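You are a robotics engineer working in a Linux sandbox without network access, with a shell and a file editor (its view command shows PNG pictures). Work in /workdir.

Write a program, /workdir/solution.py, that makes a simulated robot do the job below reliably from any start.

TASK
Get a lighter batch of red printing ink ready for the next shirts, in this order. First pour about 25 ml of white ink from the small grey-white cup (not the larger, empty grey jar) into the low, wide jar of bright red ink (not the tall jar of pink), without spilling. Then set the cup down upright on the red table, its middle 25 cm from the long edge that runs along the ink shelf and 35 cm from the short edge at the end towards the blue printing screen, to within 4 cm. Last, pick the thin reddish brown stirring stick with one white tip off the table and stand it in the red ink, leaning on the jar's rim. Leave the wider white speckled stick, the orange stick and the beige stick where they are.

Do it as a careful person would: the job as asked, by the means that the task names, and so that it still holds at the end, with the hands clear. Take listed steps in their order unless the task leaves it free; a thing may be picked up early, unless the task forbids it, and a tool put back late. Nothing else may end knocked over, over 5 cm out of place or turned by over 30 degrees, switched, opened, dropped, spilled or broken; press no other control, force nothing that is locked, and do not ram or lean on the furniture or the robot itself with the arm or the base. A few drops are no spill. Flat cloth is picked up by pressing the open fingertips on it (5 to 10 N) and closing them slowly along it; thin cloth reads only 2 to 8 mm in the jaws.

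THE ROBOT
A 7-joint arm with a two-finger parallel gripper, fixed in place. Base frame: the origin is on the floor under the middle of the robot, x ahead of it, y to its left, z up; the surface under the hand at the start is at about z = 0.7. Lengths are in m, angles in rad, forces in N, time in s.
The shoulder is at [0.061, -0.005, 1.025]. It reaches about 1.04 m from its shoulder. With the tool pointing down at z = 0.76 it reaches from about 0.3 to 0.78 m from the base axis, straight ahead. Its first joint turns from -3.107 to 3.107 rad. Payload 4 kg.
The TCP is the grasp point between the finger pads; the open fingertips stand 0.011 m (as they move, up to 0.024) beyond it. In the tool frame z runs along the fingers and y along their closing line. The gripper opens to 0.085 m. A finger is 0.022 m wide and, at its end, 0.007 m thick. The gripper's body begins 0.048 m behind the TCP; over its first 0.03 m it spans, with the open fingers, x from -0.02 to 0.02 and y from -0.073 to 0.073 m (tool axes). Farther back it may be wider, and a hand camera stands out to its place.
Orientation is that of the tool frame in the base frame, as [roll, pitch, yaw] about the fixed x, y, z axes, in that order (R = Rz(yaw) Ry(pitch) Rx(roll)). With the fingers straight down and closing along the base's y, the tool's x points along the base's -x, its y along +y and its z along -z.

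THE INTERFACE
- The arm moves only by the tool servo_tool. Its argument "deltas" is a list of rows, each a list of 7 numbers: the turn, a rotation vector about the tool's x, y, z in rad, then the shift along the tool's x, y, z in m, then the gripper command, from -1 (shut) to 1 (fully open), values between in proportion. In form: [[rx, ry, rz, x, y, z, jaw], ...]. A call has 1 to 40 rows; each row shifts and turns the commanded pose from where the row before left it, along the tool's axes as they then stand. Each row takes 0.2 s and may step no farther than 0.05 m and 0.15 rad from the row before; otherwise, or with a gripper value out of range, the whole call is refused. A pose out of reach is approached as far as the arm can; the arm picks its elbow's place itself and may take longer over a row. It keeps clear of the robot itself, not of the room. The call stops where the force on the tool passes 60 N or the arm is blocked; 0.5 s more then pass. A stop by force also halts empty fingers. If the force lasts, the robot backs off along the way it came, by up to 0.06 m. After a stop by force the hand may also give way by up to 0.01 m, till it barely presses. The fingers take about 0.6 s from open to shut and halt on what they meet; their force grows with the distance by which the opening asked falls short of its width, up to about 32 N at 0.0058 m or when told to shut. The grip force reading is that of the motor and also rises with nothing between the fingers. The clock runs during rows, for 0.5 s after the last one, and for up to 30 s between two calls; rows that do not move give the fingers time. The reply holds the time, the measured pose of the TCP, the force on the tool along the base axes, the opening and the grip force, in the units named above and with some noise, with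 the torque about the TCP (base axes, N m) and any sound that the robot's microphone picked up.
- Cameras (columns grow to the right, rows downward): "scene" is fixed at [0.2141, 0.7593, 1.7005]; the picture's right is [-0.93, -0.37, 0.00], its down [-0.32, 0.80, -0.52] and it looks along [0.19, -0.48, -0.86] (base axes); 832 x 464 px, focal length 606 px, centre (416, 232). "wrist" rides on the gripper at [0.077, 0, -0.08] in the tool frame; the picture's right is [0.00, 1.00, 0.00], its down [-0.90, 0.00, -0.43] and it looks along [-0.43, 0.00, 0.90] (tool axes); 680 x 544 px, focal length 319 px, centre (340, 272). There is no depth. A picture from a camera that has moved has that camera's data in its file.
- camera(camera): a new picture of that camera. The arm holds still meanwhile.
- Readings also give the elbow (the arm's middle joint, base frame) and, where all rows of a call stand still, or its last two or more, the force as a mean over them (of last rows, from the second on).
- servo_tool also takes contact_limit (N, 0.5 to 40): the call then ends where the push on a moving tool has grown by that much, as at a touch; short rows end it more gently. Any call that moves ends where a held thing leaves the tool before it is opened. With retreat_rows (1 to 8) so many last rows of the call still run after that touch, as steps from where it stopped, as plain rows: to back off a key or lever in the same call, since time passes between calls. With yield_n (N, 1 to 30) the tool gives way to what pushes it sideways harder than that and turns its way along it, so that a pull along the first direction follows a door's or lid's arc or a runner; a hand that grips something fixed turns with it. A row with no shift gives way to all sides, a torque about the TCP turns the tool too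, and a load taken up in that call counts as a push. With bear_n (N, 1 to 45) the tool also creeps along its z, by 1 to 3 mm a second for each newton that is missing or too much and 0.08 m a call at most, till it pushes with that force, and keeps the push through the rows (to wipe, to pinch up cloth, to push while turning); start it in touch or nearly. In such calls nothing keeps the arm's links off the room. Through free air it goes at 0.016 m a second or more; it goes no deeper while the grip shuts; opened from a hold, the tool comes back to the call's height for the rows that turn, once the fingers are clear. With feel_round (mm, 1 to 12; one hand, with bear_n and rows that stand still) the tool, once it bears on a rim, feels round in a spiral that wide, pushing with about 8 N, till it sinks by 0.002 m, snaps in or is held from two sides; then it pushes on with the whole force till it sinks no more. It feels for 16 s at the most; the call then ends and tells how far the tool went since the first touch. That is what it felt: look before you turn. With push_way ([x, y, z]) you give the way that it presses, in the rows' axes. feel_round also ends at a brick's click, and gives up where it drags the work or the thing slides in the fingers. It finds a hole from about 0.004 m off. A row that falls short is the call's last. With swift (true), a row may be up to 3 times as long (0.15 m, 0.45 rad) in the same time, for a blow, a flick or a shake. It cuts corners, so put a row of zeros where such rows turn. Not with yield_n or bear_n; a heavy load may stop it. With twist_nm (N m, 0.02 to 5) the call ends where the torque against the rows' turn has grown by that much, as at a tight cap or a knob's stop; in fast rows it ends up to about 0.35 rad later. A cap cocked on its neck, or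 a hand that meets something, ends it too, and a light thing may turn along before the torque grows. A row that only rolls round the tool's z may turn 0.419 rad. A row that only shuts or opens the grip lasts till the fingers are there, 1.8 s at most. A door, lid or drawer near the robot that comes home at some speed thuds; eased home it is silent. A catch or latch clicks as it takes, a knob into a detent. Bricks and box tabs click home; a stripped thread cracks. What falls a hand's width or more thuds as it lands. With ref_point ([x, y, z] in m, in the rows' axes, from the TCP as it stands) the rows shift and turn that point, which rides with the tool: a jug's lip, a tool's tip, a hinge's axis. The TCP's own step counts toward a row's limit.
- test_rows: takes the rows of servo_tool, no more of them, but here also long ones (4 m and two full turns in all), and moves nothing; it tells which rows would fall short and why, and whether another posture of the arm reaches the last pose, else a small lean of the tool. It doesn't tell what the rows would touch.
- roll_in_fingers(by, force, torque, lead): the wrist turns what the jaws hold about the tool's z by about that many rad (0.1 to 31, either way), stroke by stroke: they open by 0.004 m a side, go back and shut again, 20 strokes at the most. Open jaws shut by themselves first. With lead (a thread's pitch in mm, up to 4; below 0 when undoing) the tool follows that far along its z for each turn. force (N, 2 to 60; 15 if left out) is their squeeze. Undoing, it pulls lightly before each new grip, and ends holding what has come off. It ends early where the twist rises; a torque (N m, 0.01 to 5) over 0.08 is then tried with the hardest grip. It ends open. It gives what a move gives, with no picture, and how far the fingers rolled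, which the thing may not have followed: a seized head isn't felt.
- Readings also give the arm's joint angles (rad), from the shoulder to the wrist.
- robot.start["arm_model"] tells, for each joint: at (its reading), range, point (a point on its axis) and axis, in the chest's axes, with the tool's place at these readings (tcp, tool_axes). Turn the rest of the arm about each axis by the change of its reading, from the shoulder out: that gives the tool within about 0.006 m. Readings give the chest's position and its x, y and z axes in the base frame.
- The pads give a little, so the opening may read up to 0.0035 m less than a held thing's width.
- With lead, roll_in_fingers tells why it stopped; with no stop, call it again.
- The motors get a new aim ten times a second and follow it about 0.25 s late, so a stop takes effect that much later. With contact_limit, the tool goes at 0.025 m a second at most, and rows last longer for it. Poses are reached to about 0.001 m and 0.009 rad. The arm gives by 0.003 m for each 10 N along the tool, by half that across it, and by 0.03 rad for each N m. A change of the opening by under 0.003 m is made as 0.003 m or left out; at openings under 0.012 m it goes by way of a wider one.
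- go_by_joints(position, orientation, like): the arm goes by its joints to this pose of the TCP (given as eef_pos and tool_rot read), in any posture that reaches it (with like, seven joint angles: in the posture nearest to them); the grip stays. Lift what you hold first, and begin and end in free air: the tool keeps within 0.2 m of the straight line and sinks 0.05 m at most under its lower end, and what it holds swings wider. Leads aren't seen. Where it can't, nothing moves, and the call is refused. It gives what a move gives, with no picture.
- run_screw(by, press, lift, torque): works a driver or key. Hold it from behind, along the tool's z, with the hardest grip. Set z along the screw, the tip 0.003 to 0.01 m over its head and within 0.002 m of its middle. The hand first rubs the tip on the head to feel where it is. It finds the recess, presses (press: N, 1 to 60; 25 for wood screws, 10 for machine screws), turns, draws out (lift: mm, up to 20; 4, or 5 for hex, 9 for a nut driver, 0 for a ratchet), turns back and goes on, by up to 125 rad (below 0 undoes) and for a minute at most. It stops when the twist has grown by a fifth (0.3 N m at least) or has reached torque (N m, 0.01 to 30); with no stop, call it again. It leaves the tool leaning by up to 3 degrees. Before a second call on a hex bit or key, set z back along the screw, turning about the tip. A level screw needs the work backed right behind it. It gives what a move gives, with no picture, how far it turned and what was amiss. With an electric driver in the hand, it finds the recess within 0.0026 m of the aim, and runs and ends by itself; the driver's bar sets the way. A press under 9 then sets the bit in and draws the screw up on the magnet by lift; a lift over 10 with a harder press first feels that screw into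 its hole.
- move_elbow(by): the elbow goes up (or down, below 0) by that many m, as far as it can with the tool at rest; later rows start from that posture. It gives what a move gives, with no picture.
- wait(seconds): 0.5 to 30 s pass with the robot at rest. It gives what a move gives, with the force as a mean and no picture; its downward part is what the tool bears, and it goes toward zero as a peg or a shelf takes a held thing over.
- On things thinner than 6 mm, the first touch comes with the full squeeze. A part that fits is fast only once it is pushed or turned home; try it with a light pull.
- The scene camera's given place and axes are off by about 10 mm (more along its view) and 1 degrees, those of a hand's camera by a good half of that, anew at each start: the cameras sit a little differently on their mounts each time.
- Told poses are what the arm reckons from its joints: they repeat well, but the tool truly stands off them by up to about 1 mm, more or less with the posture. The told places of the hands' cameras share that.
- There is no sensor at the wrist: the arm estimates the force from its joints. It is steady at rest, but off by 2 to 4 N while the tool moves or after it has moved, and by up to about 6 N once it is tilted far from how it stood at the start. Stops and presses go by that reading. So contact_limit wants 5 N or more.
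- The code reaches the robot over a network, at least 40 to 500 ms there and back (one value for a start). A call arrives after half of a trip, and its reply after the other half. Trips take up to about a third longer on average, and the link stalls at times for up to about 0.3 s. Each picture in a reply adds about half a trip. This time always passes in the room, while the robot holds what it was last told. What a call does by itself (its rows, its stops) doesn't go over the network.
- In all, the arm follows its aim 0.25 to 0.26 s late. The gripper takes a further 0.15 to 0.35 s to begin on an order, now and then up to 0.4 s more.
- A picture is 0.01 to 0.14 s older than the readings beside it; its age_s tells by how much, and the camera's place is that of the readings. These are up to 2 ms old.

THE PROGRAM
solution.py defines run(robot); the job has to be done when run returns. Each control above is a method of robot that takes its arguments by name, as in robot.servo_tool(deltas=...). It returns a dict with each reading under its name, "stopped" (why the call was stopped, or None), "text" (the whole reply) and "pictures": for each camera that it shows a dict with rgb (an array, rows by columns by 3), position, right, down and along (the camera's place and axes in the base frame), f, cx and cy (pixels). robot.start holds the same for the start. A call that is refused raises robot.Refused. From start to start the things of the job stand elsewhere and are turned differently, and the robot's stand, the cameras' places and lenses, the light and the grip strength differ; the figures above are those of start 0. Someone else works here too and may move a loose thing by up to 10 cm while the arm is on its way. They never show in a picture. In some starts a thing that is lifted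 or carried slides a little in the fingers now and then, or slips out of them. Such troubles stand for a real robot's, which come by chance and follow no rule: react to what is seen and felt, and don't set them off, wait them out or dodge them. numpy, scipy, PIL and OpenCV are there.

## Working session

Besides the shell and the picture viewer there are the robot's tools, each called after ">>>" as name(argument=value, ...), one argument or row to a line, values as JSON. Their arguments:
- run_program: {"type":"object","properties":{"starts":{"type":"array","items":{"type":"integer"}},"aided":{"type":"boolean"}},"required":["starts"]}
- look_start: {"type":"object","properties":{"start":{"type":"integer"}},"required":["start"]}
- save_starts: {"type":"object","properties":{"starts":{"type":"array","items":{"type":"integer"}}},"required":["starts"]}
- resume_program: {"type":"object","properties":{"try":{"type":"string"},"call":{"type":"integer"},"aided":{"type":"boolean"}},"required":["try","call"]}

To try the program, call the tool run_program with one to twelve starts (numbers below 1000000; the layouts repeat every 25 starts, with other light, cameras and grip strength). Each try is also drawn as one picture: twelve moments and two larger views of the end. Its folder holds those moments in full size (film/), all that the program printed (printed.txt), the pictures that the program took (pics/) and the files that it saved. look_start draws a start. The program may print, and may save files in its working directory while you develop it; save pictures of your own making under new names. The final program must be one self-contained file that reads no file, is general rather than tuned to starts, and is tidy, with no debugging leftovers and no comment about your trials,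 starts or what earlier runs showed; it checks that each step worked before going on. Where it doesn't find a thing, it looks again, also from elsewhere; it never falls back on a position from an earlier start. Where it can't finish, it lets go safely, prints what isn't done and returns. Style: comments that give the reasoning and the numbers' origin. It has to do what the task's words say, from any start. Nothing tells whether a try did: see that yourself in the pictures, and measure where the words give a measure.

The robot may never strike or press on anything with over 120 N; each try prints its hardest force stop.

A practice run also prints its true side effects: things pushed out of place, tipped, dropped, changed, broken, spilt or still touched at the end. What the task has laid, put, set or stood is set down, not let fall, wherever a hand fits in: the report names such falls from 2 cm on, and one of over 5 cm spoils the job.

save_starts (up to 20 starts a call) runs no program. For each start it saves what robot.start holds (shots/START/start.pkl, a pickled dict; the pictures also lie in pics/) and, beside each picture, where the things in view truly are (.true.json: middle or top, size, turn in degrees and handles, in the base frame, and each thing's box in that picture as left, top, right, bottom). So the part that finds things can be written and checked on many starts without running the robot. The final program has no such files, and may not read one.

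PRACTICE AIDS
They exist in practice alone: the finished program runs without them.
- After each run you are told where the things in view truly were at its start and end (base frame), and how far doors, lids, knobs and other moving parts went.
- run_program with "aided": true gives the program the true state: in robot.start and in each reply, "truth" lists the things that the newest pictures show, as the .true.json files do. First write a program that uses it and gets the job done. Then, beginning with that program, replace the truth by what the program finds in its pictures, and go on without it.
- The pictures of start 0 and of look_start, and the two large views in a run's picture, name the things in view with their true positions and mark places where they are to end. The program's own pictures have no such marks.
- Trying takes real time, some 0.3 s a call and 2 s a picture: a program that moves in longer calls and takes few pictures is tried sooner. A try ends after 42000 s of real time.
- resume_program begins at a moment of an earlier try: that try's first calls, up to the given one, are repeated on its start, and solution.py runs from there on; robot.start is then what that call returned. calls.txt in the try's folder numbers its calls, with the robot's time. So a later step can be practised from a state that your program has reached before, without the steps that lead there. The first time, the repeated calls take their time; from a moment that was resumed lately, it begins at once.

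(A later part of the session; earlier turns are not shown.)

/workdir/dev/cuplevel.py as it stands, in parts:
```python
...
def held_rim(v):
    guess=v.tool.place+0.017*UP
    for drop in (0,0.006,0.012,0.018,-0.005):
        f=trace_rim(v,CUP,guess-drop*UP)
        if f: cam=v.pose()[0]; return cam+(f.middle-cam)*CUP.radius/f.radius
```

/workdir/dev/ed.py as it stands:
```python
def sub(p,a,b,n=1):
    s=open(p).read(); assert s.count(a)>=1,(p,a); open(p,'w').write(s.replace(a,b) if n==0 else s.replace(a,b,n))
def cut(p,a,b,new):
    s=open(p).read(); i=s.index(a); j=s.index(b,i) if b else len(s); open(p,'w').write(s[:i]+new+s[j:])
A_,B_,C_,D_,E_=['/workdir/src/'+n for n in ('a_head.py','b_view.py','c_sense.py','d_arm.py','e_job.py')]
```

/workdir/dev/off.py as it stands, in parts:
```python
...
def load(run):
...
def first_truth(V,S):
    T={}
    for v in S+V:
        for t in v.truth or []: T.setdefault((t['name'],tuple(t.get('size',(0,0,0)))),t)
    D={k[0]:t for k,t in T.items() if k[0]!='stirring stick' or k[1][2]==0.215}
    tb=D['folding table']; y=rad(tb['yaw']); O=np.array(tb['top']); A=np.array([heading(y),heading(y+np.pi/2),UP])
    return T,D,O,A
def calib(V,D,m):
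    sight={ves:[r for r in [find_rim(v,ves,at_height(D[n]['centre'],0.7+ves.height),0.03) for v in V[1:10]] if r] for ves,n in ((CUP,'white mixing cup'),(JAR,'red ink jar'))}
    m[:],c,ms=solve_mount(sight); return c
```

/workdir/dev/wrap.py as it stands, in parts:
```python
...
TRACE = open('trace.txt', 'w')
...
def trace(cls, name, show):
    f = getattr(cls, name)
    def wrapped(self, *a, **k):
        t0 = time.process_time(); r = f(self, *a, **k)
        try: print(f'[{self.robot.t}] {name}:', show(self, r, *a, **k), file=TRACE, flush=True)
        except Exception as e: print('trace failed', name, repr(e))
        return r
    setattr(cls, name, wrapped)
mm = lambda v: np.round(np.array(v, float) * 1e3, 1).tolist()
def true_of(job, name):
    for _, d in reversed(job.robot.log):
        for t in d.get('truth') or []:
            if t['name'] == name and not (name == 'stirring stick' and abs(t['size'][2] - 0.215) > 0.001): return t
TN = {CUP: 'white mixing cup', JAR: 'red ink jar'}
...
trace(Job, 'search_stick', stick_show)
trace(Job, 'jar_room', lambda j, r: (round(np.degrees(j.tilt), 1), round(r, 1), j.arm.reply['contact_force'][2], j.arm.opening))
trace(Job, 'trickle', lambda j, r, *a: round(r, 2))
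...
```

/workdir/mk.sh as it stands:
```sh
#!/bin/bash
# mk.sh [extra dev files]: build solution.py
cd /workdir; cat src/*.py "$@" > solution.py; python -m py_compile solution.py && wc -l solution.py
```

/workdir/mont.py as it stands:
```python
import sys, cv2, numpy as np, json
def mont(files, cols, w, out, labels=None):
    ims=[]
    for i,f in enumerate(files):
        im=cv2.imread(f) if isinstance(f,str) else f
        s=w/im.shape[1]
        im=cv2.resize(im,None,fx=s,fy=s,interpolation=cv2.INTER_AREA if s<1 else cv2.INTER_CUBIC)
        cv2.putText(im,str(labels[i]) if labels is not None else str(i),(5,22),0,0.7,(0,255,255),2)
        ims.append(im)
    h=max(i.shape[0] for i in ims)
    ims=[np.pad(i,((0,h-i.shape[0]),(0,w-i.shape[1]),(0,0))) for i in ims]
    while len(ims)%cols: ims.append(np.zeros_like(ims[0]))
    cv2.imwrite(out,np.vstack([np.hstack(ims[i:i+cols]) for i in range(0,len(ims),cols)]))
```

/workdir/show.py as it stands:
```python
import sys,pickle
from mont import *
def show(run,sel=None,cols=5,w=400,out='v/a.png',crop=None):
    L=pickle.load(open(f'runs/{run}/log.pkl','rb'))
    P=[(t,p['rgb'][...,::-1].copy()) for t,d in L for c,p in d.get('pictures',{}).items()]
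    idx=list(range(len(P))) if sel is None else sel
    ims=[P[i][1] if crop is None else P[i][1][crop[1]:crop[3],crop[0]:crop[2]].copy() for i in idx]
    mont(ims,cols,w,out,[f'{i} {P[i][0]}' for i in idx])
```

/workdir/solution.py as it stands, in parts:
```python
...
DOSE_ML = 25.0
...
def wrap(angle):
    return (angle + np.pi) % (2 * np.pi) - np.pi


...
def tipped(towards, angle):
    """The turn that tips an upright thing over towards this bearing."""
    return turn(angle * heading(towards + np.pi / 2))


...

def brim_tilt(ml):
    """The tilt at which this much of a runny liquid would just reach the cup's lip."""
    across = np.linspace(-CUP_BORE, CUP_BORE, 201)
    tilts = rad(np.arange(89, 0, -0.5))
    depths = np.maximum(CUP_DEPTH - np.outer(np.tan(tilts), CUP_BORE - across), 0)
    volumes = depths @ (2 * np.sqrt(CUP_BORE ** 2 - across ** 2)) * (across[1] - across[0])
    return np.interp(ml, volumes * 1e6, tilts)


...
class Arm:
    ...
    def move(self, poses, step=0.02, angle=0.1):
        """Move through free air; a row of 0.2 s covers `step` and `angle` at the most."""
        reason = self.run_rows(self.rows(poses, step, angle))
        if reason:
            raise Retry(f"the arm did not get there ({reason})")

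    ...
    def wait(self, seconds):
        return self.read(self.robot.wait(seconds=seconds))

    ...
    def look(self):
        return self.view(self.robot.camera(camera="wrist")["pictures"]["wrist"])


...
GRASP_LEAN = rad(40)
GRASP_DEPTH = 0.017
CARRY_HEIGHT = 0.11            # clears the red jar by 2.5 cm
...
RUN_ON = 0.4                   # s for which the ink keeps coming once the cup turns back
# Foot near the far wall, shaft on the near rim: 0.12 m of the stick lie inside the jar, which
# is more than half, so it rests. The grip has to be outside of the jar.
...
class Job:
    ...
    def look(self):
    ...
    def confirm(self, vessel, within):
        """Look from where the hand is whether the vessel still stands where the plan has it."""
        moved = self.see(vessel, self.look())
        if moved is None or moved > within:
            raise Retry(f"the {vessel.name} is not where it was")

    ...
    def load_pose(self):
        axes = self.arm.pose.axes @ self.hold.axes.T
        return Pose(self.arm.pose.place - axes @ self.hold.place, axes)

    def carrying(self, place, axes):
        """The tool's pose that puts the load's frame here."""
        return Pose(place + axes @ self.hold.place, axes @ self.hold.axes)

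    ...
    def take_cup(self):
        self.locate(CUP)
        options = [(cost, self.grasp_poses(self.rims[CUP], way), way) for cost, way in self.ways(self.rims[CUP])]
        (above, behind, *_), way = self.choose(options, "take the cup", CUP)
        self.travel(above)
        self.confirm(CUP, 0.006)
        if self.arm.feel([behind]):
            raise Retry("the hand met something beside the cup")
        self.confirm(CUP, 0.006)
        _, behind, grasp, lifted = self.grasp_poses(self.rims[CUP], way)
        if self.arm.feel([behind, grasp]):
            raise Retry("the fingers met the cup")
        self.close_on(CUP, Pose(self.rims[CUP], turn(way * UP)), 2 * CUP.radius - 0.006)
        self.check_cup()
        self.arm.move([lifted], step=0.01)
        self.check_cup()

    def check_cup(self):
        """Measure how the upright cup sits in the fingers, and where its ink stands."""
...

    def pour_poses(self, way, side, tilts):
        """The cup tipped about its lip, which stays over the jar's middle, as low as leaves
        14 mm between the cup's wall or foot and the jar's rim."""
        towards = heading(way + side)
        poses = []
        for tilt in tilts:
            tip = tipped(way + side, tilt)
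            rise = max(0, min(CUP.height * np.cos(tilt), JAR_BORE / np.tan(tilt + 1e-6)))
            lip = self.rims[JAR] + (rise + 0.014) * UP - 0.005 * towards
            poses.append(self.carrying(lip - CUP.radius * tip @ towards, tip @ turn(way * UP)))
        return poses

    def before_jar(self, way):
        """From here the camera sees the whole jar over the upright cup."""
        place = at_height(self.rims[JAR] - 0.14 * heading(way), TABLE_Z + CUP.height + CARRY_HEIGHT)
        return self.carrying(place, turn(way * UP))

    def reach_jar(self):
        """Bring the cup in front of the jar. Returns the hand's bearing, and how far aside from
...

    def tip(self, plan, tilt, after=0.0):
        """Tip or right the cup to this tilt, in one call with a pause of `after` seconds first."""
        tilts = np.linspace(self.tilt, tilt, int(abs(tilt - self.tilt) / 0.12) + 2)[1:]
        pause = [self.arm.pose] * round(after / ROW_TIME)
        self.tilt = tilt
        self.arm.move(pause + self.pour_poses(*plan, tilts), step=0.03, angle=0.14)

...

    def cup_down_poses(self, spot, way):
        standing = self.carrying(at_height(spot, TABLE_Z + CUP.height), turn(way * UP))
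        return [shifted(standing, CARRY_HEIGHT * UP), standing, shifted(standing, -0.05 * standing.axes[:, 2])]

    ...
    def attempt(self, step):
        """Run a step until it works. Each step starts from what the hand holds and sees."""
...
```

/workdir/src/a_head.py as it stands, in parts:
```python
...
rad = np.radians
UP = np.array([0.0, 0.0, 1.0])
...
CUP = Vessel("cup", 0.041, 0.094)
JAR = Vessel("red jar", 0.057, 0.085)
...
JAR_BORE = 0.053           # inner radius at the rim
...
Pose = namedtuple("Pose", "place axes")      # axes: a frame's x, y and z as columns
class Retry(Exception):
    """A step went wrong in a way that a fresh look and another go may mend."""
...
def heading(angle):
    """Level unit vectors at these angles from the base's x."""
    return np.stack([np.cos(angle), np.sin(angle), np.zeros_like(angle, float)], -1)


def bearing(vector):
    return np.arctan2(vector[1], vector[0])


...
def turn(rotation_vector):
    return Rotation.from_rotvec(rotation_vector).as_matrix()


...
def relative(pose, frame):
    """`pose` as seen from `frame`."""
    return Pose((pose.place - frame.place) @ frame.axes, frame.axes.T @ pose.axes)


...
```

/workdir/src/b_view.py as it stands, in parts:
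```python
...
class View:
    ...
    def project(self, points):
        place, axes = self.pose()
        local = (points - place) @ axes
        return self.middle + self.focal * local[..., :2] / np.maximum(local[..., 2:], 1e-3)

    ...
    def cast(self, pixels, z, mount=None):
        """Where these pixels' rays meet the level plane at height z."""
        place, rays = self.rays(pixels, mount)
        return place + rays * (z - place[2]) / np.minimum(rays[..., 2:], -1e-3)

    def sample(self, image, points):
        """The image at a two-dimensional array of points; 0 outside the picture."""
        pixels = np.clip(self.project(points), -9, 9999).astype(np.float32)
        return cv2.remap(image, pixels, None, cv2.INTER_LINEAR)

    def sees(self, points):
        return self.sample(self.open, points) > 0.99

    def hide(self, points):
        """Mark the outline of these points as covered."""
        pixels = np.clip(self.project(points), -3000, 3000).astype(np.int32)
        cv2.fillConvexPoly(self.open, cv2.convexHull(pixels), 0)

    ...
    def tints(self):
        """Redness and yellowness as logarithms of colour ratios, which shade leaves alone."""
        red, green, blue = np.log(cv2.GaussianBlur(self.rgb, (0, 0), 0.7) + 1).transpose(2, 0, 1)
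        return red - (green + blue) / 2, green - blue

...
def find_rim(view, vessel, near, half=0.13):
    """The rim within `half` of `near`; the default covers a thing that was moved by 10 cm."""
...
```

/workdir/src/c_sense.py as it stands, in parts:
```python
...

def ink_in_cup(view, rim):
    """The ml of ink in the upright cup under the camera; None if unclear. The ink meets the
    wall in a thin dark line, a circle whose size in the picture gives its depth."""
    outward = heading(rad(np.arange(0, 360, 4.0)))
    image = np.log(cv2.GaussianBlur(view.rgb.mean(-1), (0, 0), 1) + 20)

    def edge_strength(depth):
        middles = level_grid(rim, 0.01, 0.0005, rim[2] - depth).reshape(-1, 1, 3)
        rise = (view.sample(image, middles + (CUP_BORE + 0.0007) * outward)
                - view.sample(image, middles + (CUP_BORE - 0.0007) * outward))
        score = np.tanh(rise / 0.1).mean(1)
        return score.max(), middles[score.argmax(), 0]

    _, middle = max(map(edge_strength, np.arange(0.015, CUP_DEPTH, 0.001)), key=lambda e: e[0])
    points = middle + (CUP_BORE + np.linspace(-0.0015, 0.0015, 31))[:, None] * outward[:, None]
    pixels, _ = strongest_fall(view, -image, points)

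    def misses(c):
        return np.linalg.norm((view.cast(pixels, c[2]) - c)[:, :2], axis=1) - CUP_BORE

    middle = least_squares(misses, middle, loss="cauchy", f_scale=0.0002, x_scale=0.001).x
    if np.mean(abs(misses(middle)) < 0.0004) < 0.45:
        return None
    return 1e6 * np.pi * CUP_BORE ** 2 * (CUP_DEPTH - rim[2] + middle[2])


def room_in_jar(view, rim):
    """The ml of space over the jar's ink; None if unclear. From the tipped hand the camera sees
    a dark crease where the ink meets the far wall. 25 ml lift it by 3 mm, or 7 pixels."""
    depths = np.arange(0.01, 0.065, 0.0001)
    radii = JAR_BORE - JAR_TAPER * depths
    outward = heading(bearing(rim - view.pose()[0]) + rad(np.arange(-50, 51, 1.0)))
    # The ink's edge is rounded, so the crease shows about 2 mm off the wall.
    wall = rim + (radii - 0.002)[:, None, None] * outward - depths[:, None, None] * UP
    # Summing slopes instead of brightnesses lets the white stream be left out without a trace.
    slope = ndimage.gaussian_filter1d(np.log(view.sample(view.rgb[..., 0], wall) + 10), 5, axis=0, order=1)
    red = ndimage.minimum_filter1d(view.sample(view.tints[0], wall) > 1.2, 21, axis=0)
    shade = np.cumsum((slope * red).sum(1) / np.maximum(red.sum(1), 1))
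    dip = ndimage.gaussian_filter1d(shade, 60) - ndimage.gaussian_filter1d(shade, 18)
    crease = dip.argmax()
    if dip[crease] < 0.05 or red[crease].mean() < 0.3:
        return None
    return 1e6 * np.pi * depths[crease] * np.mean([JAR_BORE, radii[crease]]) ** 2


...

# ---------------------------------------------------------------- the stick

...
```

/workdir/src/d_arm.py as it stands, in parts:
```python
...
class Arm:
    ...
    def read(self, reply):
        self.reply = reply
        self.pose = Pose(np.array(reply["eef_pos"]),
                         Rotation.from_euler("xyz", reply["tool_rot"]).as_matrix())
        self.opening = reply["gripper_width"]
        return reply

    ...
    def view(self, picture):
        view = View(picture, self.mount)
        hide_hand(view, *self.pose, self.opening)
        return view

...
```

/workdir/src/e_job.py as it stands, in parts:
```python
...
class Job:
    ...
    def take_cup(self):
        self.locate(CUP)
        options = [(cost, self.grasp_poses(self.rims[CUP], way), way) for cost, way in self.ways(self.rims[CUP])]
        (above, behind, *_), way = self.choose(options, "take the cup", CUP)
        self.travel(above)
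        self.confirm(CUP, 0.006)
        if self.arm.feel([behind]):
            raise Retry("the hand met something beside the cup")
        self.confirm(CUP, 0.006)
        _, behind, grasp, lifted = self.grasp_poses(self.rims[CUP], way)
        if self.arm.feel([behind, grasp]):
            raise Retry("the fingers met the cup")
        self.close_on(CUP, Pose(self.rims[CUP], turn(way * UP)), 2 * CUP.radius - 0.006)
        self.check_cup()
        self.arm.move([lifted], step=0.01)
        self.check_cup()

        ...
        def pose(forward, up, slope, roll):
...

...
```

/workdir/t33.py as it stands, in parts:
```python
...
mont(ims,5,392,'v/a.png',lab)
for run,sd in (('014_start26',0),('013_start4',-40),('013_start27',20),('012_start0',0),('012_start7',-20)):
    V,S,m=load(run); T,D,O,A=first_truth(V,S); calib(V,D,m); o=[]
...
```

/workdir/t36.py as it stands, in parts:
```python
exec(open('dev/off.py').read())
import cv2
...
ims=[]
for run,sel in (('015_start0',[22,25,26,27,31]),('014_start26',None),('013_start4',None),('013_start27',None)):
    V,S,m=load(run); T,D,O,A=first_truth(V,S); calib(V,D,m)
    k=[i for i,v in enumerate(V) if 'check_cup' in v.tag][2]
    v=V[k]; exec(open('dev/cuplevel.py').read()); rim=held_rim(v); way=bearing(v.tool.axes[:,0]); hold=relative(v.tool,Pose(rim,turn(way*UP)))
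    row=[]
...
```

View /workdir/v/a.png

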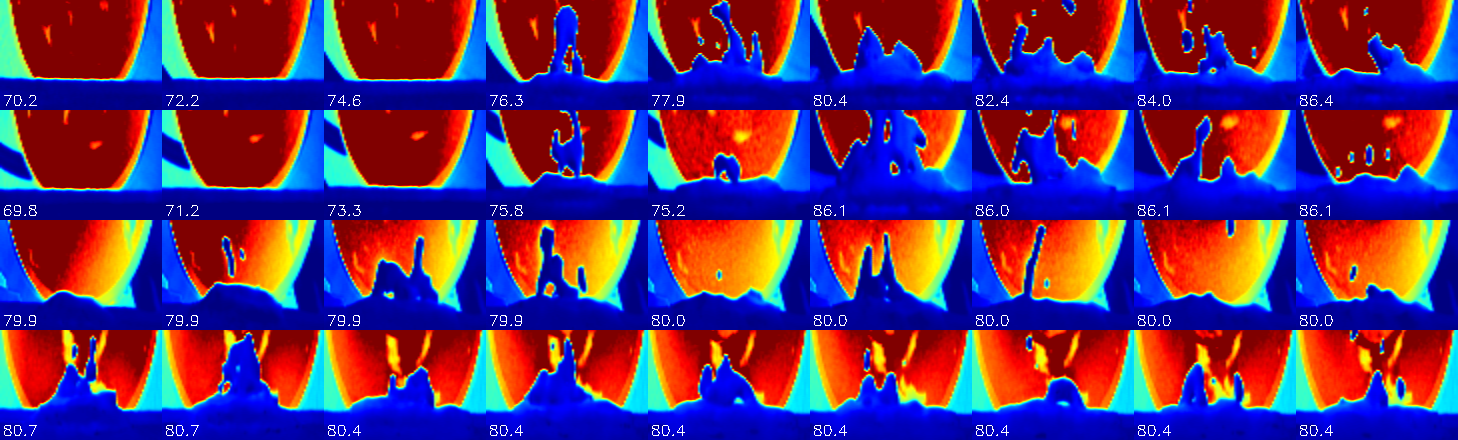

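```bash
cd /workdir && cp src/c_sense.py dev/old_c_sense.txt && cp src/e_job.py dev/old_e_job.txt && cat > dev/e6.py <<'E'
exec(open('/workdir/dev/ed.py').read())
cut(C_,'def room_in_jar','# ---------------------------------------------------------------- the stick','''def over_mouth(view, points, rim):
    """Which of these points the camera sees against the inside of the jar."""
    behind = view.cast(view.project(points), rim[2])
    return np.linalg.norm(behind - rim, axis=-1) < JAR_BORE


def ink_over_lip(view, cup, rim):
    """How far white ink bulges out of the tipped cup's round outline, which shows sharply
    against the red jar. A dry lip gives under 0.5 mm, a running one over 2 mm."""
    outward = heading(bearing(-UP @ cup.axes) + rad(np.arange(-25, 26, 1.0))) @ cup.axes.T
    step = 0.0002
    points = cup.place + (CUP.radius + np.arange(-0.008, 0.008, step))[:, None] * outward[:, None]
    points = points[over_mouth(view, points[:, 35:], rim).all(1)]
    return np.ptp((view.sample(view.tints[0], points) < PALE).sum(1)) * step


def jar_is_under(view, rim):
    """Whether the part of the jar's mouth that is in sight looks like red ink or the wall wet
    with it. It does not if the jar has been moved by a few cm; the table is far less red."""
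    ring = rim + (JAR_BORE - 0.005) * heading(rad(np.arange(0, 360, 3.0)))[None]
    seen = view.sees(ring)
    return seen.sum() > 20 and np.mean(view.sample(view.tints[0], ring)[seen] > 1.3) > 0.7


''')
sub(C_,'def ink_in_cup','PALE = 0.7                     # redness; the white ink has under 0.5, the red jar over 1.3\n\n\ndef ink_in_cup')
E
python dev/e6.py && cat > t37.py <<'E'
exec(open('dev/off.py').read()); exec(open('dev/cuplevel.py').read())
for run in ('015_start0','015_start1','014_start26','013_start4','013_start27','012_start7'):
    try:
        V,S,m=load(run); T,D,O,A=first_truth(V,S); c=calib(V,D,m)
        k=[i for i,v in enumerate(V) if 'check_cup' in v.tag][2]
    except Exception as e: print(run,'skip',repr(e)); continue
    v=V[k]; rim=held_rim(v); way=bearing(v.tool.axes[:,0]); hold=relative(v.tool,Pose(rim,turn(way*UP)))
    J=find_rim(V[k+1],JAR,c[JAR]).middle
    row=[]
    for i,v in enumerate(V[k:k+22],k):
        axes=v.tool.axes@hold.axes.T; rim=v.tool.place-axes@hold.place
        tilt=np.degrees(np.arccos(min(1,axes[2,2])))
        if tilt<55: continue
        v.hide(rim + 1.08 * CUP.radius * heading(rad(np.arange(0, 360, 15.0))) @ axes.T)
        def sh(J):
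            ring = J + (JAR_BORE - 0.005) * heading(rad(np.arange(0, 360, 3.0)))[None]; seen=v.sees(ring)
            return round(float(np.mean(v.sample(v.tints[0], ring)[seen] > 1.3)),2)
        row.append(f"{tilt:.1f}:{ink_over_lip(v,Pose(rim,axes),J)*1e3:.1f}/{sh(J)}/{max(sh(J+0.03*heading(a)) for a in rad(np.arange(0,360,45.)))}")
    print(run,' '.join(row))
E
python t37.py
```

```text
015_start0 60.5:0.2/0.94/0.76 60.5:0.0/0.94/0.76 70.2:0.4/0.91/0.83 72.2:0.2/0.92/0.79 74.6:0.2/0.91/0.81 76.3:8.2/0.9/0.74 77.9:7.0/0.92/0.77 80.4:3.8/0.95/0.84 82.4:5.0/0.97/0.81 84.0:7.0/0.94/0.82 86.4:6.4/0.94/0.83 88.6:6.2/0.95/0.78 90.1:6.2/0.96/0.85 60.5:0.6/0.97/0.77 59.8:0.0/0.96/0.78 59.8:0.2/0.96/0.78
015_start1 60.6:0.2/0.89/0.83 60.3:0.2/0.89/0.81 60.7:0.2/0.91/0.81 60.6:1.6/0.91/0.82 60.8:0.2/0.2/0.38Traceback (most recent call last):
  File "/workdir/t37.py", line 18, in <module>
    row.append(f"{tilt:.1f}:{ink_over_lip(v,Pose(rim,axes),J)*1e3:.1f}/{sh(J)}/{max(sh(J+0.03*heading(a)) for a in rad(np.arange(0,360,45.)))}")
                             ~~~~~~~~~~~~^^^^^^^^^^^^^^^^^^^^
  File "<string>", line 463, in ink_over_lip
  File "<string>", line 155, in sample
cv2.error: OpenCV(4.12.0) /io/opencv/modules/imgproc/src/imgwarp.cpp:1703: error: (-215:Assertion failed) !_map1.empty() in function 'remap'
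```

```bash
cd /workdir && cat > dev/e7.py <<'E'
exec(open('/workdir/dev/ed.py').read())
cut(C_,'def over_mouth','# ---------------------------------------------------------------- the stick','''def ink_over_lip(view, cup, rim):
    """How far white ink bulges out of the tipped cup's round outline, which shows sharply
    against the red jar. A dry lip gives under 0.5 mm, a running one over 2 mm."""
    outward = heading(bearing(-UP @ cup.axes) + rad(np.arange(-25, 26, 1.0))) @ cup.axes.T
    step = 0.0002
    points = cup.place + (CUP.radius + np.arange(-0.008, 0.008, step))[:, None] * outward[:, None]
    behind = view.cast(view.project(points[:, 40]), rim[2])
    before_jar = np.linalg.norm(behind - rim, axis=-1) < JAR_BORE
    if before_jar.sum() < 15:
        raise Retry("the cup's lip is not over the red jar")
    return np.ptp((view.sample(view.tints[0], points) < 0.7).sum(1)[before_jar]) * step


def jar_match(view, rim):
    """How well the jar's mouth fits this place, where too little of it is in sight for a circle:
    the share of ink red just inside the rim, less that just outside. The table is less red."""
    outward = heading(rad(np.arange(0, 360, 3.0)))
    rings = rim + np.array([JAR_BORE - 0.005, JAR.radius + 0.008])[:, None, None] * outward
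    seen = view.sees(rings)
    inside, outside = ((view.sample(view.tints[0], rings) > 1.3) & seen).sum(1) / (seen.sum(1) + 1)
    return inside - outside


''')
sub(C_,'PALE = 0.7                     # redness; the white ink has under 0.5, the red jar over 1.3\n\n\n','')
E
python dev/e7.py && cat > t37.py <<'E'
exec(open('dev/off.py').read()); exec(open('dev/cuplevel.py').read())
for run in ('015_start0','015_start1','014_start26','013_start4','013_start27','012_start7'):
    try:
        V,S,m=load(run); T,D,O,A=first_truth(V,S); c=calib(V,D,m)
        k=[i for i,v in enumerate(V) if 'check_cup' in v.tag][2]
    except Exception as e: print(run,'skip',repr(e)); continue
    v=V[k]; rim=held_rim(v); way=bearing(v.tool.axes[:,0]); hold=relative(v.tool,Pose(rim,turn(way*UP)))
    J=find_rim(V[k+1],JAR,c[JAR]).middle
    row=[]
    for i,v in enumerate(V[k:k+18],k):
        axes=v.tool.axes@hold.axes.T; rim=v.tool.place-axes@hold.place
        tilt=np.degrees(np.arccos(min(1,axes[2,2])))
        if tilt<55: continue
        v.hide(rim + 1.08 * CUP.radius * heading(rad(np.arange(0, 360, 15.0))) @ axes.T)
        try: b=ink_over_lip(v,Pose(rim,axes),J)*1e3
        except Retry: b=-1
        row.append(f"{tilt:.1f}:{b:.1f}/{jar_match(v,J):.2f}/{max(jar_match(v,J+0.03*heading(a)) for a in rad(np.arange(0,360,45.))):.2f}")
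    print(run,' '.join(row))
E
python t37.py
```

```text
015_start0 60.5:0.2/0.93/0.29 60.5:0.0/0.93/0.27 70.2:0.4/0.90/0.31 72.2:0.2/0.90/0.30 74.6:0.2/0.90/0.31 76.3:8.6/0.89/0.30 77.9:7.4/0.91/0.29 80.4:7.0/0.94/0.33 82.4:5.0/0.95/0.32 84.0:7.0/0.93/0.32 86.4:6.4/0.93/0.30 88.6:6.2/0.94/0.29 90.1:6.8/0.95/0.31 60.5:0.6/0.95/0.27
015_start1 60.6:0.2/0.88/0.31 60.3:0.2/0.88/0.29 60.7:0.4/0.89/0.33 60.6:2.0/0.90/0.32
014_start26 59.2:0.6/0.90/0.30 59.2:0.6/0.90/0.31 69.8:0.2/0.93/0.28 71.2:0.2/0.93/0.28 73.3:0.2/0.93/0.28 75.8:-1.0/0.94/0.26 75.2:5.4/0.94/0.29 59.7:1.4/0.93/0.21 59.7:0.4/0.93/0.20
013_start4 59.3:0.6/0.74/0.32 79.9:3.0/0.93/0.28 79.9:4.6/0.93/0.28 79.9:5.8/0.92/0.35 79.9:8.0/0.92/0.25 80.0:2.2/0.94/0.28 80.0:8.0/0.94/0.28 80.0:8.6/0.93/0.27 80.0:2.8/0.94/0.28 80.0:3.6/0.94/0.29 59.8:1.6/0.81/0.27 59.8:2.0/0.79/0.29 59.8:2.0/0.81/0.26
013_start27 60.1:0.4/0.99/0.31 80.7:8.0/0.99/0.39 80.7:7.6/0.97/0.35 80.4:7.8/0.99/0.24 80.4:6.4/0.99/0.24 80.4:7.6/0.99/0.23 80.4:7.0/0.99/0.27 80.4:6.0/0.99/0.23 80.4:8.0/0.99/0.27 80.4:7.2/0.97/0.23 80.4:7.6/0.97/0.27 80.4:2.6/0.97/0.28 60.4:1.4/0.99/0.32 60.4:1.0/0.99/0.32 60.5:0.4/0.99/0.32
012_start7 83.9:3.0/0.94/0.26 89.8:6.8/0.90/0.31
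```

```bash
cd /workdir && cat > t38.py <<'E'
exec(open('dev/off.py').read()); exec(open('dev/cuplevel.py').read())
run='014_start26'
V,S,m=load(run); T,D,O,A=first_truth(V,S); c=calib(V,D,m)
k=[i for i,v in enumerate(V) if 'check_cup' in v.tag][2]
v=V[k]; rim=held_rim(v); way=bearing(v.tool.axes[:,0]); hold=relative(v.tool,Pose(rim,turn(way*UP)))
J=find_rim(V[k+1],JAR,c[JAR]).middle
for i,v in enumerate(V[k:k+12],k):
    axes=v.tool.axes@hold.axes.T; rim=v.tool.place-axes@hold.place
    tilt=np.degrees(np.arccos(min(1,axes[2,2])))
    if tilt<55: continue
    o=heading(bearing(-UP@axes))@axes.T; lip=rim+CUP.radius*o
    print(round(tilt,1),np.round((lip-J)*1e3,1),np.round((v.cast(v.project(lip),J[2])-J)*1e3,1),np.round((v.pose()[0]-lip)*1e3,1))
E
python t38.py
```

```text
59.2 [-5.2  2.1 45.5] [-43.7  13.2   0. ] [ 70.6 -20.5  83.5]
59.2 [-5.2  2.1 45.5] [-43.5  13.2   0. ] [ 70.5 -20.5  83.7]
69.8 [-5.8  1.1 33.2] [-46.1  12.6   0. ] [ 83.8 -23.9  68.9]
71.2 [-6.   2.8 32.3] [-47.8  14.3   0. ] [ 85.9 -23.8  66.3]
73.3 [-6.5  1.8 29.8] [-48.4  14.    0. ] [ 88.3 -25.6  62.7]
75.8 [-5.6  1.4 28.3] [-49.8  13.6   0. ] [ 90.6 -24.9  58. ]
75.2 [-6.6  2.5 27. ] [-46.8  13.8   0. ] [ 90.  -25.3  60.4]
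```

```bash
cd /workdir && cat > dev/e8.py <<'E'
exec(open('/workdir/dev/ed.py').read())
sub(C_,'axis=-1) < JAR_BORE\n    if before_jar','axis=-1) < JAR.radius - 0.002\n    if before_jar')
cut(C_,'def brim_tilt','def ink_over_lip','') if 'def brim_tilt' in open(C_).read() else None
cut(E_,'GRASP_DEPTH = ','# Foot near the far wall','''GRASP_DEPTH = 0.021
CARRY_HEIGHT = 0.11            # clears the red jar by 2.5 cm
LIP_AHEAD = 0.01               # of the jar's middle; thick ink falls straight down or creeps back
LIP_GAP = 0.018                # between the tipped cup and the jar's rim
# The ink is a paste: at each tilt it runs only until a certain amount is left in the cup.
BRIM_TILT, BRIM_ML = rad(75), 155.0
ML_PER_TILT = 5.0 / rad(1)
DRAIN_TIME = 8.0
''')
cut(E_,'    def pour_poses','    def before_jar','''    def pour_poses(self, way, side, tilts):
        """The cup tipped about its lip, which stays over the jar, as low as its wall or foot allows."""
        towards = heading(way + side)
        poses = []
        for tilt in tilts:
            tip = tipped(way + side, tilt)
            rise = max(0, min(CUP.height * np.cos(tilt), (JAR.radius + LIP_AHEAD) / np.tan(tilt + 1e-6)))
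            lip = self.rims[JAR] + (rise + LIP_GAP) * UP + LIP_AHEAD * towards
            poses.append(self.carrying(lip - CUP.radius * tip @ towards, tip @ turn(way * UP)))
        return poses

''')
cut(E_,'    def tip(self','    def cup_down_poses','''    def cup_tilt(self):
        return np.arccos(min(self.load_pose().axes[2, 2], 1))

    def tip(self, plan, tilt):
        start = self.cup_tilt()
        tilts = np.linspace(start, tilt, int(abs(tilt - start) / 0.12) + 2)[1:]
        self.arm.move(self.pour_poses(*plan, tilts), step=0.03, angle=0.14)

    def ink_runs(self):
        view = self.look()
        if jar_match(view, self.rims[JAR]) < 0.55:
            raise Retry("the red jar is not where it was")
        return ink_over_lip(view, self.load_pose(), self.rims[JAR]) > 0.0015

    def find_onset(self, plan):
        """Tip by a degree at a time; returns the tilt at which the ink comes over the lip."""
        expected = BRIM_TILT - (self.fill - BRIM_ML) / ML_PER_TILT
        dry = expected - rad(7)
        for tilt in np.arange(expected - rad(6), expected + rad(12), rad(1)):
            began = self.arm.reply["t"]
            self.tip(plan, tilt)
            if self.ink_runs():
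                return (dry + self.cup_tilt()) / 2
            dry = self.cup_tilt()
        raise Retry("no ink comes over the lip")

    def drain(self):
        self.arm.wait(DRAIN_TIME)

    def pour(self):
        if self.poured:
            return
        if self.load is not CUP:
            self.take_cup()
        plan = self.reach_jar()
        if not self.fill:
            raise Retry("the white ink's level cannot be made out")
        try:
            self.tip(plan, rad(30))
            self.confirm(JAR, 0.008)
            onset = self.find_onset(plan)
            self.tip(plan, onset + DOSE_ML / ML_PER_TILT)
            self.poured = DOSE_ML
            self.drain()
        finally:
            self.tip(plan, 0)

''')
sub(E_,'            began = self.arm.reply["t"]\n','')
sub(E_,'2 * CUP.radius - 0.006)','0)')
s=open('/workdir/dev/wrap.py').read()
i=s.index("trace(Job, 'jar_room'"); j=s.index("_ink = ")
open('/workdir/dev/wrap.py','w').write(s[:i]+'''trace(Job, 'ink_runs', lambda j, r: (round(float(np.degrees(j.cup_tilt())), 2), r, j.arm.opening, (true_of(j, TN[CUP]) or {}).get('tilt')))
trace(Job, 'find_onset', lambda j, r, *a: round(float(np.degrees(r)), 2))
_lip, _match = ink_over_lip, jar_match
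def ink_over_lip(*a):
    r = _lip(*a); print('   lip', round(r * 1e3, 1), end='', file=TRACE); return r
def jar_match(*a):
    r = _match(*a); print('   match', round(r, 2), end='', file=TRACE); return r
'''+s[j:])
E
python dev/e8.py && cat > dev/x_dose.py <<'E'

LIP_AHEAD = 0.085
def jar_match(*a): return 1
_confirm = Job.confirm
Job.confirm = lambda self, vessel, within: _confirm(self, vessel, within) if vessel is CUP else None
def drain(self):
    t0 = self.robot.t; F = []
    while self.robot.t < t0 + DRAIN_TIME:
        r = self.arm.wait(0.5); self.look(); F.append((round(r['t'] - t0, 1), r['mean force'][2]))
    print('tilt', round(np.degrees(self.cup_tilt()), 2), 'true', true_of(self, TN[CUP])['tilt'], 'F', F)
Job.drain = drain
_onset = Job.find_onset
def find_onset(self, plan):
    r = _onset(self, plan); print('fill', round(self.fill, 1), 'onset', round(np.degrees(r), 2), 'at', self.robot.t); return r
Job.find_onset = find_onset
def _run(robot):
    T0 = time.time(); job = Job(robot); job.attempt(job.survey); job.attempt(job.take_cup); print('real', round(time.time() - T0))
    job.pour(); job.arm.wait(1); job.check_cup(); print('real', round(time.time() - T0))
E
./mk.sh dev/wrap.py dev/x_dose.py && grep -n "brim_tilt\|room_in_jar\|JAR_TAPER\|ROW_TIME" solution.py
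```

```text
1341 solution.py
31:JAR_TAPER = 0.09           # what that shrinks by for each m of depth
605:ROW_TIME = 0.2
```

>>> run_program(
  starts=[0,1,26,27],
  aided=true,
)

```text
start 0: the program ran to its end; ended at 132 s after 71 calls; force stops 0; side effects: spilled 44 ml or g; white cup is still touched; something was spilt; picture: runs/016_start0/film.png
truly, at the start (base frame, m): white mixing cup middle [0.32, 0.492, 0.747], turned 142.0 degrees; red ink jar middle [0.452, 0.381, 0.743], turned 81.0 degrees; folding table top [0.474, 0.262, 0.7], turned -45.0 degrees; stirring stick middle [0.546, 0.037, 0.702], turned -45.0 degrees; red jar top [0.452, 0.381, 0.704], turned 81.0 degrees
truly, at the end (base frame, m): white mixing cup middle [0.49, 0.358, 0.851], turned 85.0 degrees; red ink jar middle [0.452, 0.381, 0.743], turned 81.0 degrees; stirring stick middle [0.546, 0.037, 0.702], turned -45.0 degrees; red jar top [0.452, 0.381, 0.704], turned 81.0 degrees; stirring stick middle [0.637, 0.507, 0.811], turned 179.0 degrees; pink jar middle [0.54, 0.549, 0.778], turned -45.0 degrees; green jar middle [0.636, 0.491, 0.78], turned -45.0 degrees; blue jar middle [0.737, 0.448, 0.778], turned -45.0 degrees; stirring stick middle [0.775, 0.342, 0.757], turned -86.0 degrees; empty grey jar middle [0.338, 0.642, 0.766], turned -45.0 degrees; paper sheet middle [0.186, 0.359, 0.7], its own corners [[0.096, 0.279, 0.7], [0.246, 0.255, 0.7], [0.275, 0.439, 0.7], [0.125, 0.462, 0.7]], 100% lying open; sponge middle [0.168, 0.359, 0.718]; yellow mixing cup middle [0.818, 0.346, 0.729], turned -45.0 degrees; oil pouch middle [0.809, 0.127, 0.802], turned -45.0 degrees
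real 106
fill 155.3 onset 75.42 at 116.2
tilt 80.18 true 80 F [(1.3, -1.12), (2.9, -1.03), (4.6, -0.97), (6.3, -0.94), (8.0, -0.91)]
real 784
end at 131.2 calls 69 low elbow 1.2518

start 1: the program ran to its end; ended at 127 s after 70 calls; force stops 0; side effects: spilled 42 ml or g; white cup is still touched; something was spilt; picture: runs/016_start1/film.png
truly, at the start (base frame, m): white mixing cup middle [0.342, 0.516, 0.747], turned -41.0 degrees; red ink jar middle [0.418, 0.387, 0.743], turned -141.0 degrees; folding table top [0.403, 0.332, 0.7], turned -45.0 degrees; stirring stick middle [0.476, 0.108, 0.702], turned -45.0 degrees
truly, at the end (base frame, m): white mixing cup middle [0.46, 0.374, 0.85], turned -65.0 degrees; red ink jar middle [0.418, 0.387, 0.743], turned -141.0 degrees; stirring stick middle [0.476, 0.108, 0.702], turned -45.0 degrees; stirring stick middle [0.566, 0.577, 0.811], turned 179.0 degrees; green jar middle [0.566, 0.561, 0.78], turned -45.0 degrees; pink jar middle [0.47, 0.619, 0.778], turned -45.0 degrees; blue jar middle [0.667, 0.518, 0.778], turned -45.0 degrees; stirring stick middle [0.704, 0.413, 0.757], turned -86.0 degrees; yellow mixing cup middle [0.747, 0.416, 0.729], turned -45.0 degrees; oil pouch middle [0.739, 0.197, 0.802], turned -45.0 degrees; paper sheet middle [0.115, 0.429, 0.7], its own corners [[0.026, 0.349, 0.7], [0.176, 0.325, 0.7], [0.205, 0.509, 0.7], [0.055, 0.533, 0.7]], 100% lying open; sponge middle [0.097, 0.429, 0.718]; empty grey jar middle [0.267, 0.713, 0.766], turned -45.0 degrees; orange jar middle [0.88, 0.326, 0.763], turned -45.0 degrees
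real 106
fill 155.5 onset 74.49 at 110.4
tilt 79.2 true 79 F [(1.2, -2.22), (2.8, -2.12), (4.3, -2.05), (5.9, -1.99), (7.5, -1.94), (9.0, -1.92)]
real 790
end at 126.1 calls 69 low elbow 1.2091

start 26: the program ran to its end; ended at 117 s after 58 calls; force stops 0; side effects: spilled 38 ml or g; white cup is still touched; something was spilt; picture: runs/016_start26/film.png
truly, at the start (base frame, m): white mixing cup middle [0.342, 0.516, 0.747], turned -41.0 degrees; red ink jar middle [0.418, 0.387, 0.743], turned -141.0 degrees; folding table top [0.403, 0.333, 0.7], turned -45.0 degrees; stirring stick middle [0.475, 0.108, 0.702], turned -45.0 degrees; oil pouch middle [0.739, 0.198, 0.802], turned -45.0 degrees
truly, at the end (base frame, m): white mixing cup middle [0.457, 0.368, 0.85], turned -65.0 degrees; red ink jar middle [0.418, 0.387, 0.743], turned -141.0 degrees; folding table top [0.403, 0.333, 0.7], turned -45.0 degrees; stirring stick middle [0.475, 0.108, 0.702], turned -45.0 degrees; stirring stick middle [0.566, 0.577, 0.811], turned 179.0 degrees; green jar middle [0.565, 0.562, 0.78], turned -45.0 degrees; pink jar middle [0.469, 0.62, 0.778], turned -45.0 degrees; stirring stick middle [0.704, 0.413, 0.757], turned -86.0 degrees; blue jar middle [0.667, 0.519, 0.778], turned -45.0 degrees; yellow mixing cup middle [0.747, 0.417, 0.729], turned -45.0 degrees; oil pouch middle [0.739, 0.198, 0.802], turned -45.0 degrees; paper sheet middle [0.115, 0.429, 0.7], its own corners [[0.026, 0.349, 0.7], [0.176, 0.326, 0.7], [0.205, 0.509, 0.7], [0.055, 0.533, 0.7]], 100% lying open; sponge middle [0.097, 0.429, 0.718]; empty grey jar middle [0.267, 0.713, 0.766], turned -45.0 degrees; orange jar middle [0.88, 0.326, 0.763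], turned -45.0 degrees
real 105
fill 166.6 onset 66.24 at 101.0
tilt 71.13 true 71 F [(1.2, -1.59), (2.8, -1.49), (4.4, -1.45), (6.0, -1.43), (7.5, -1.41), (9.1, -1.4)]
real 352
end at 116.7 calls 57 low elbow 1.255

start 27: the program ran to its end; ended at 119 s after 76 calls; force stops 0; side effects: spilled 47 ml or g; white cup is still touched; something was spilt; picture: runs/016_start27/film.png
truly, at the start (base frame, m): white mixing cup middle [0.414, 0.419, 0.747], turned 52.0 degrees; red ink jar middle [0.624, 0.405, 0.743], turned -70.0 degrees; folding table top [0.58, 0.297, 0.7], turned -45.0 degrees; stirring stick middle [0.652, 0.073, 0.702], turned -45.0 degrees; sponge middle [0.274, 0.394, 0.718]; open mixing tub middle [0.187, 0.576, 0.748], turned -45.0 degrees; paper sheet middle [0.292, 0.394, 0.7], its own corners [[0.202, 0.314, 0.7], [0.352, 0.29, 0.7], [0.381, 0.474, 0.7], [0.231, 0.498, 0.7]], 100% lying open; flat stick middle [0.103, 0.553, 0.702], turned 46.0 degrees
truly, at the end (base frame, m): white mixing cup middle [0.649, 0.368, 0.85], turned 10.0 degrees; red ink jar middle [0.624, 0.405, 0.743], turned -70.0 degrees; folding table top [0.58, 0.297, 0.7], turned -45.0 degrees; stirring stick middle [0.652, 0.073, 0.702], turned -45.0 degrees; stirring stick middle [0.743, 0.542, 0.811], turned 179.0 degrees; green jar middle [0.742, 0.526, 0.78], turned -45.0 degrees; pink jar middle [0.646, 0.584, 0.778], turned -45.0 degrees; blue jar middle [0.843, 0.483, 0.778], turned -45.0 degrees; stirring stick middle [0.881, 0.378, 0.757], turned -86.0 degrees; yellow mixing cup middle [0.924, 0.382, 0.729], turned -45.0 degrees; oil pouch middle [0.915, 0.163, 0.802], turned -45.0 degrees; empty grey jar middle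 [0.444, 0.678, 0.766], turned -45.0 degrees; paper sheet middle [0.292, 0.394, 0.7], its own corners [[0.202, 0.314, 0.7], [0.352, 0.29, 0.7], [0.381, 0.474, 0.7], [0.231, 0.498, 0.7]], 100% lying open; sponge middle [0.274, 0.394, 0.718]; orange jar middle [1.057, 0.291, 0.763], turned -45.0 degrees
real 102
fill 144.4 onset 78.66 at 103.1
tilt 83.72 true 84 F [(1.1, -1.8), (2.4, -1.69), (3.7, -1.63), (5.0, -1.57), (6.4, -1.52), (7.7, -1.48), (9.0, -1.43)]
real 742
end at 118.3 calls 75 low elbow 1.19
```

```bash
cd /workdir; for s in 0 1 26 27; do echo == $s; grep -A30 "choose: ('take" runs/016_start$s/trace.txt | grep -v "see:\|choose" | cut -c1-130; done; python -c "
from show import *
import pickle
ims=[];lab=[]
for run in ('016_start26','016_start1'):
    L=pickle.load(open(f'runs/{run}/log.pkl','rb'))
    P=[(t,p['rgb'][...,::-1].copy()) for t,d in L for c,p in d.get('pictures',{}).items()]
    k=[i for i,(t,_) in enumerate(P) if 'ink_runs' in t]; dr=[i for i,(t,_) in enumerate(P) if 'drain' in t]
    for i in (k[0]-1,k[-1],dr[0],dr[2],dr[-1],len(P)-1): ims.append(P[i][1][130:544,170:510].copy()); lab.append(f'{run[-2:]} {i}')
mont(ims,6,260,'v/a.png',lab)
" && echo ok
```

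```text
== 0
   ink_in_cup 151.6
[88.0] check_cup: ('hold', [0.0, 0.3, -20.7], 'fill', 152, 'w', 0.0795, 31.6, ([0.6, -0.7, -0.2], 0))
   ink_in_cup 151.2
[92.5] check_cup: ('hold', [0.4, 0.2, -20.5], 'fill', 152, 'w', 0.0795, 31.3, ([0.2, -0.5, 0.3], 0))
   ink_in_cup 155.3
[98.4] check_cup: ('hold', [-0.9, 0.1, -20.5], 'fill', 155, 'w', 0.0795, 32.2, ([0.5, -0.4, -0.5], 1))
   lip 0.4[105.6] ink_runs: (69.46, np.False_, 0.0795, 69)
   lip 0.4[107.8] ink_runs: (69.24, np.False_, 0.0795, 69)
   lip 0.2[109.2] ink_runs: (71.36, np.False_, 0.0795, 71)
   lip 0.6[110.6] ink_runs: (71.99, np.False_, 0.0795, 72)
   lip 0.2[112.0] ink_runs: (72.64, np.False_, 0.0795, 73)
   lip 0.2[113.4] ink_runs: (74.22, np.False_, 0.0795, 74)
   lip 0.2[114.8] ink_runs: (74.38, np.False_, 0.0795, 74)
   lip 8.4[116.2] ink_runs: (76.47, np.True_, 0.0795, 76)
[116.2] find_onset: 75.42
   ink_in_cup 91.7
[131.2] check_cup: ('hold', [-0.9, 0.3, -20.4], 'fill', 155, 'w', 0.0795, 31.6, ([0.8, -0.1, -0.7], 0))
== 1
   ink_in_cup 155.1
[86.1] check_cup: ('hold', [-0.1, 0.1, -21.3], 'fill', 155, 'w', 0.0792, 41.5, ([-1.9, -0.1, -0.3], 0))
   ink_in_cup 154.8
[90.5] check_cup: ('hold', [-0.5, 0.0, -21.3], 'fill', 155, 'w', 0.0792, 41.2, ([-2.1, 0.1, -0.5], 0))
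   ink_in_cup 155.5
[96.2] check_cup: ('hold', [-0.8, 1.0, -20.7], 'fill', 156, 'w', 0.0792, 41.4, ([-1.7, 0.0, -0.5], 0))
   lip 0.2[102.6] ink_runs: (68.8, np.False_, 0.0792, 69)
   lip 0.6[103.8] ink_runs: (69.95, np.False_, 0.0792, 70)
   lip 0.6[105.1] ink_runs: (70.65, np.False_, 0.0792, 71)
   lip 0.8[106.5] ink_runs: (72.31, np.False_, 0.0792, 72)
   lip 0.6[107.8] ink_runs: (72.75, np.False_, 0.0792, 73)
   lip 0.4[109.1] ink_runs: (73.98, np.False_, 0.0792, 74)
   lip 4.8[110.4] ink_runs: (75.01, np.True_, 0.0792, 75)
[110.4] find_onset: 74.49
   ink_in_cup 88.9
[126.1] check_cup: ('hold', [-0.4, 0.5, -20.6], 'fill', 156, 'w', 0.0792, 41.5, ([-1.7, -0.4, -0.1], 0))
== 26
   ink_in_cup 162.2
[86.2] check_cup: ('hold', [-0.3, -1.3, -20.9], 'fill', 162, 'w', 0.0799, 43.6, ([-0.1, 1.1, -0.1], 0))
   ink_in_cup 162.2
[90.6] check_cup: ('hold', [-0.7, -0.8, -20.7], 'fill', 162, 'w', 0.0799, 43.5, ([-0.2, 1.2, -0.7], 0))
   ink_in_cup 166.6
[94.6] check_cup: ('hold', [-0.0, -1.0, -20.6], 'fill', 167, 'w', 0.0799, 43.4, ([0.2, 1.3, -0.3], 0))
   lip 7.8[101.0] ink_runs: (66.82, np.True_, 0.0799, 67)
[101.0] find_onset: 66.24
   ink_in_cup 132.0
[116.7] check_cup: ('hold', [-0.3, -1.1, -20.6], 'fill', 167, 'w', 0.0799, 43.2, ([0.8, 0.4, -1.1], 0))
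== 27
   ink_in_cup 141.8
[81.2] check_cup: ('hold', [0.2, -0.4, -19.1], 'fill', 142, 'w', 0.0801, 42.2, ([-1.3, -0.9, -1.8], 0))
   ink_in_cup 144.4
[85.1] check_cup: ('hold', [-0.1, -0.3, -19.1], 'fill', 144, 'w', 0.0801, 41.4, ([-1.5, -1.5, -2.3], 0))
   ink_in_cup 142.7
[88.8] check_cup: ('hold', [-0.2, 0.6, -19.0], 'fill', 144, 'w', 0.0801, 41.8, ([-1.1, -0.5, -1.8], 0))
   lip 0.8[95.0] ink_runs: (71.37, np.False_, 0.0801, 71)
   lip 0.8[96.0] ink_runs: (71.99, np.False_, 0.0801, 72)
   lip 0.4[97.0] ink_runs: (73.02, np.False_, 0.0801, 73)
   lip 0.6[98.0] ink_runs: (74.1, np.False_, 0.0801, 74)
   lip 0.8[99.0] ink_runs: (75.1, np.False_, 0.0801, 75)
   lip 0.4[100.1] ink_runs: (76.09, np.False_, 0.0801, 76)
   lip 1.4[101.1] ink_runs: (77.36, np.False_, 0.0801, 77)
   lip 1.4[102.1] ink_runs: (78.08, np.False_, 0.0801, 78)
   lip 6.0[103.1] ink_runs: (79.24, np.True_, 0.0801, 79)
[103.1] find_onset: 78.66
   ink_in_cup None
[118.3] check_cup: ('hold', [-0.6, 1.0, -19.4], 'fill', 144, 'w', 0.0801, 41.6, ([-1.1, -0.8, -1.4], 0))
ok
```

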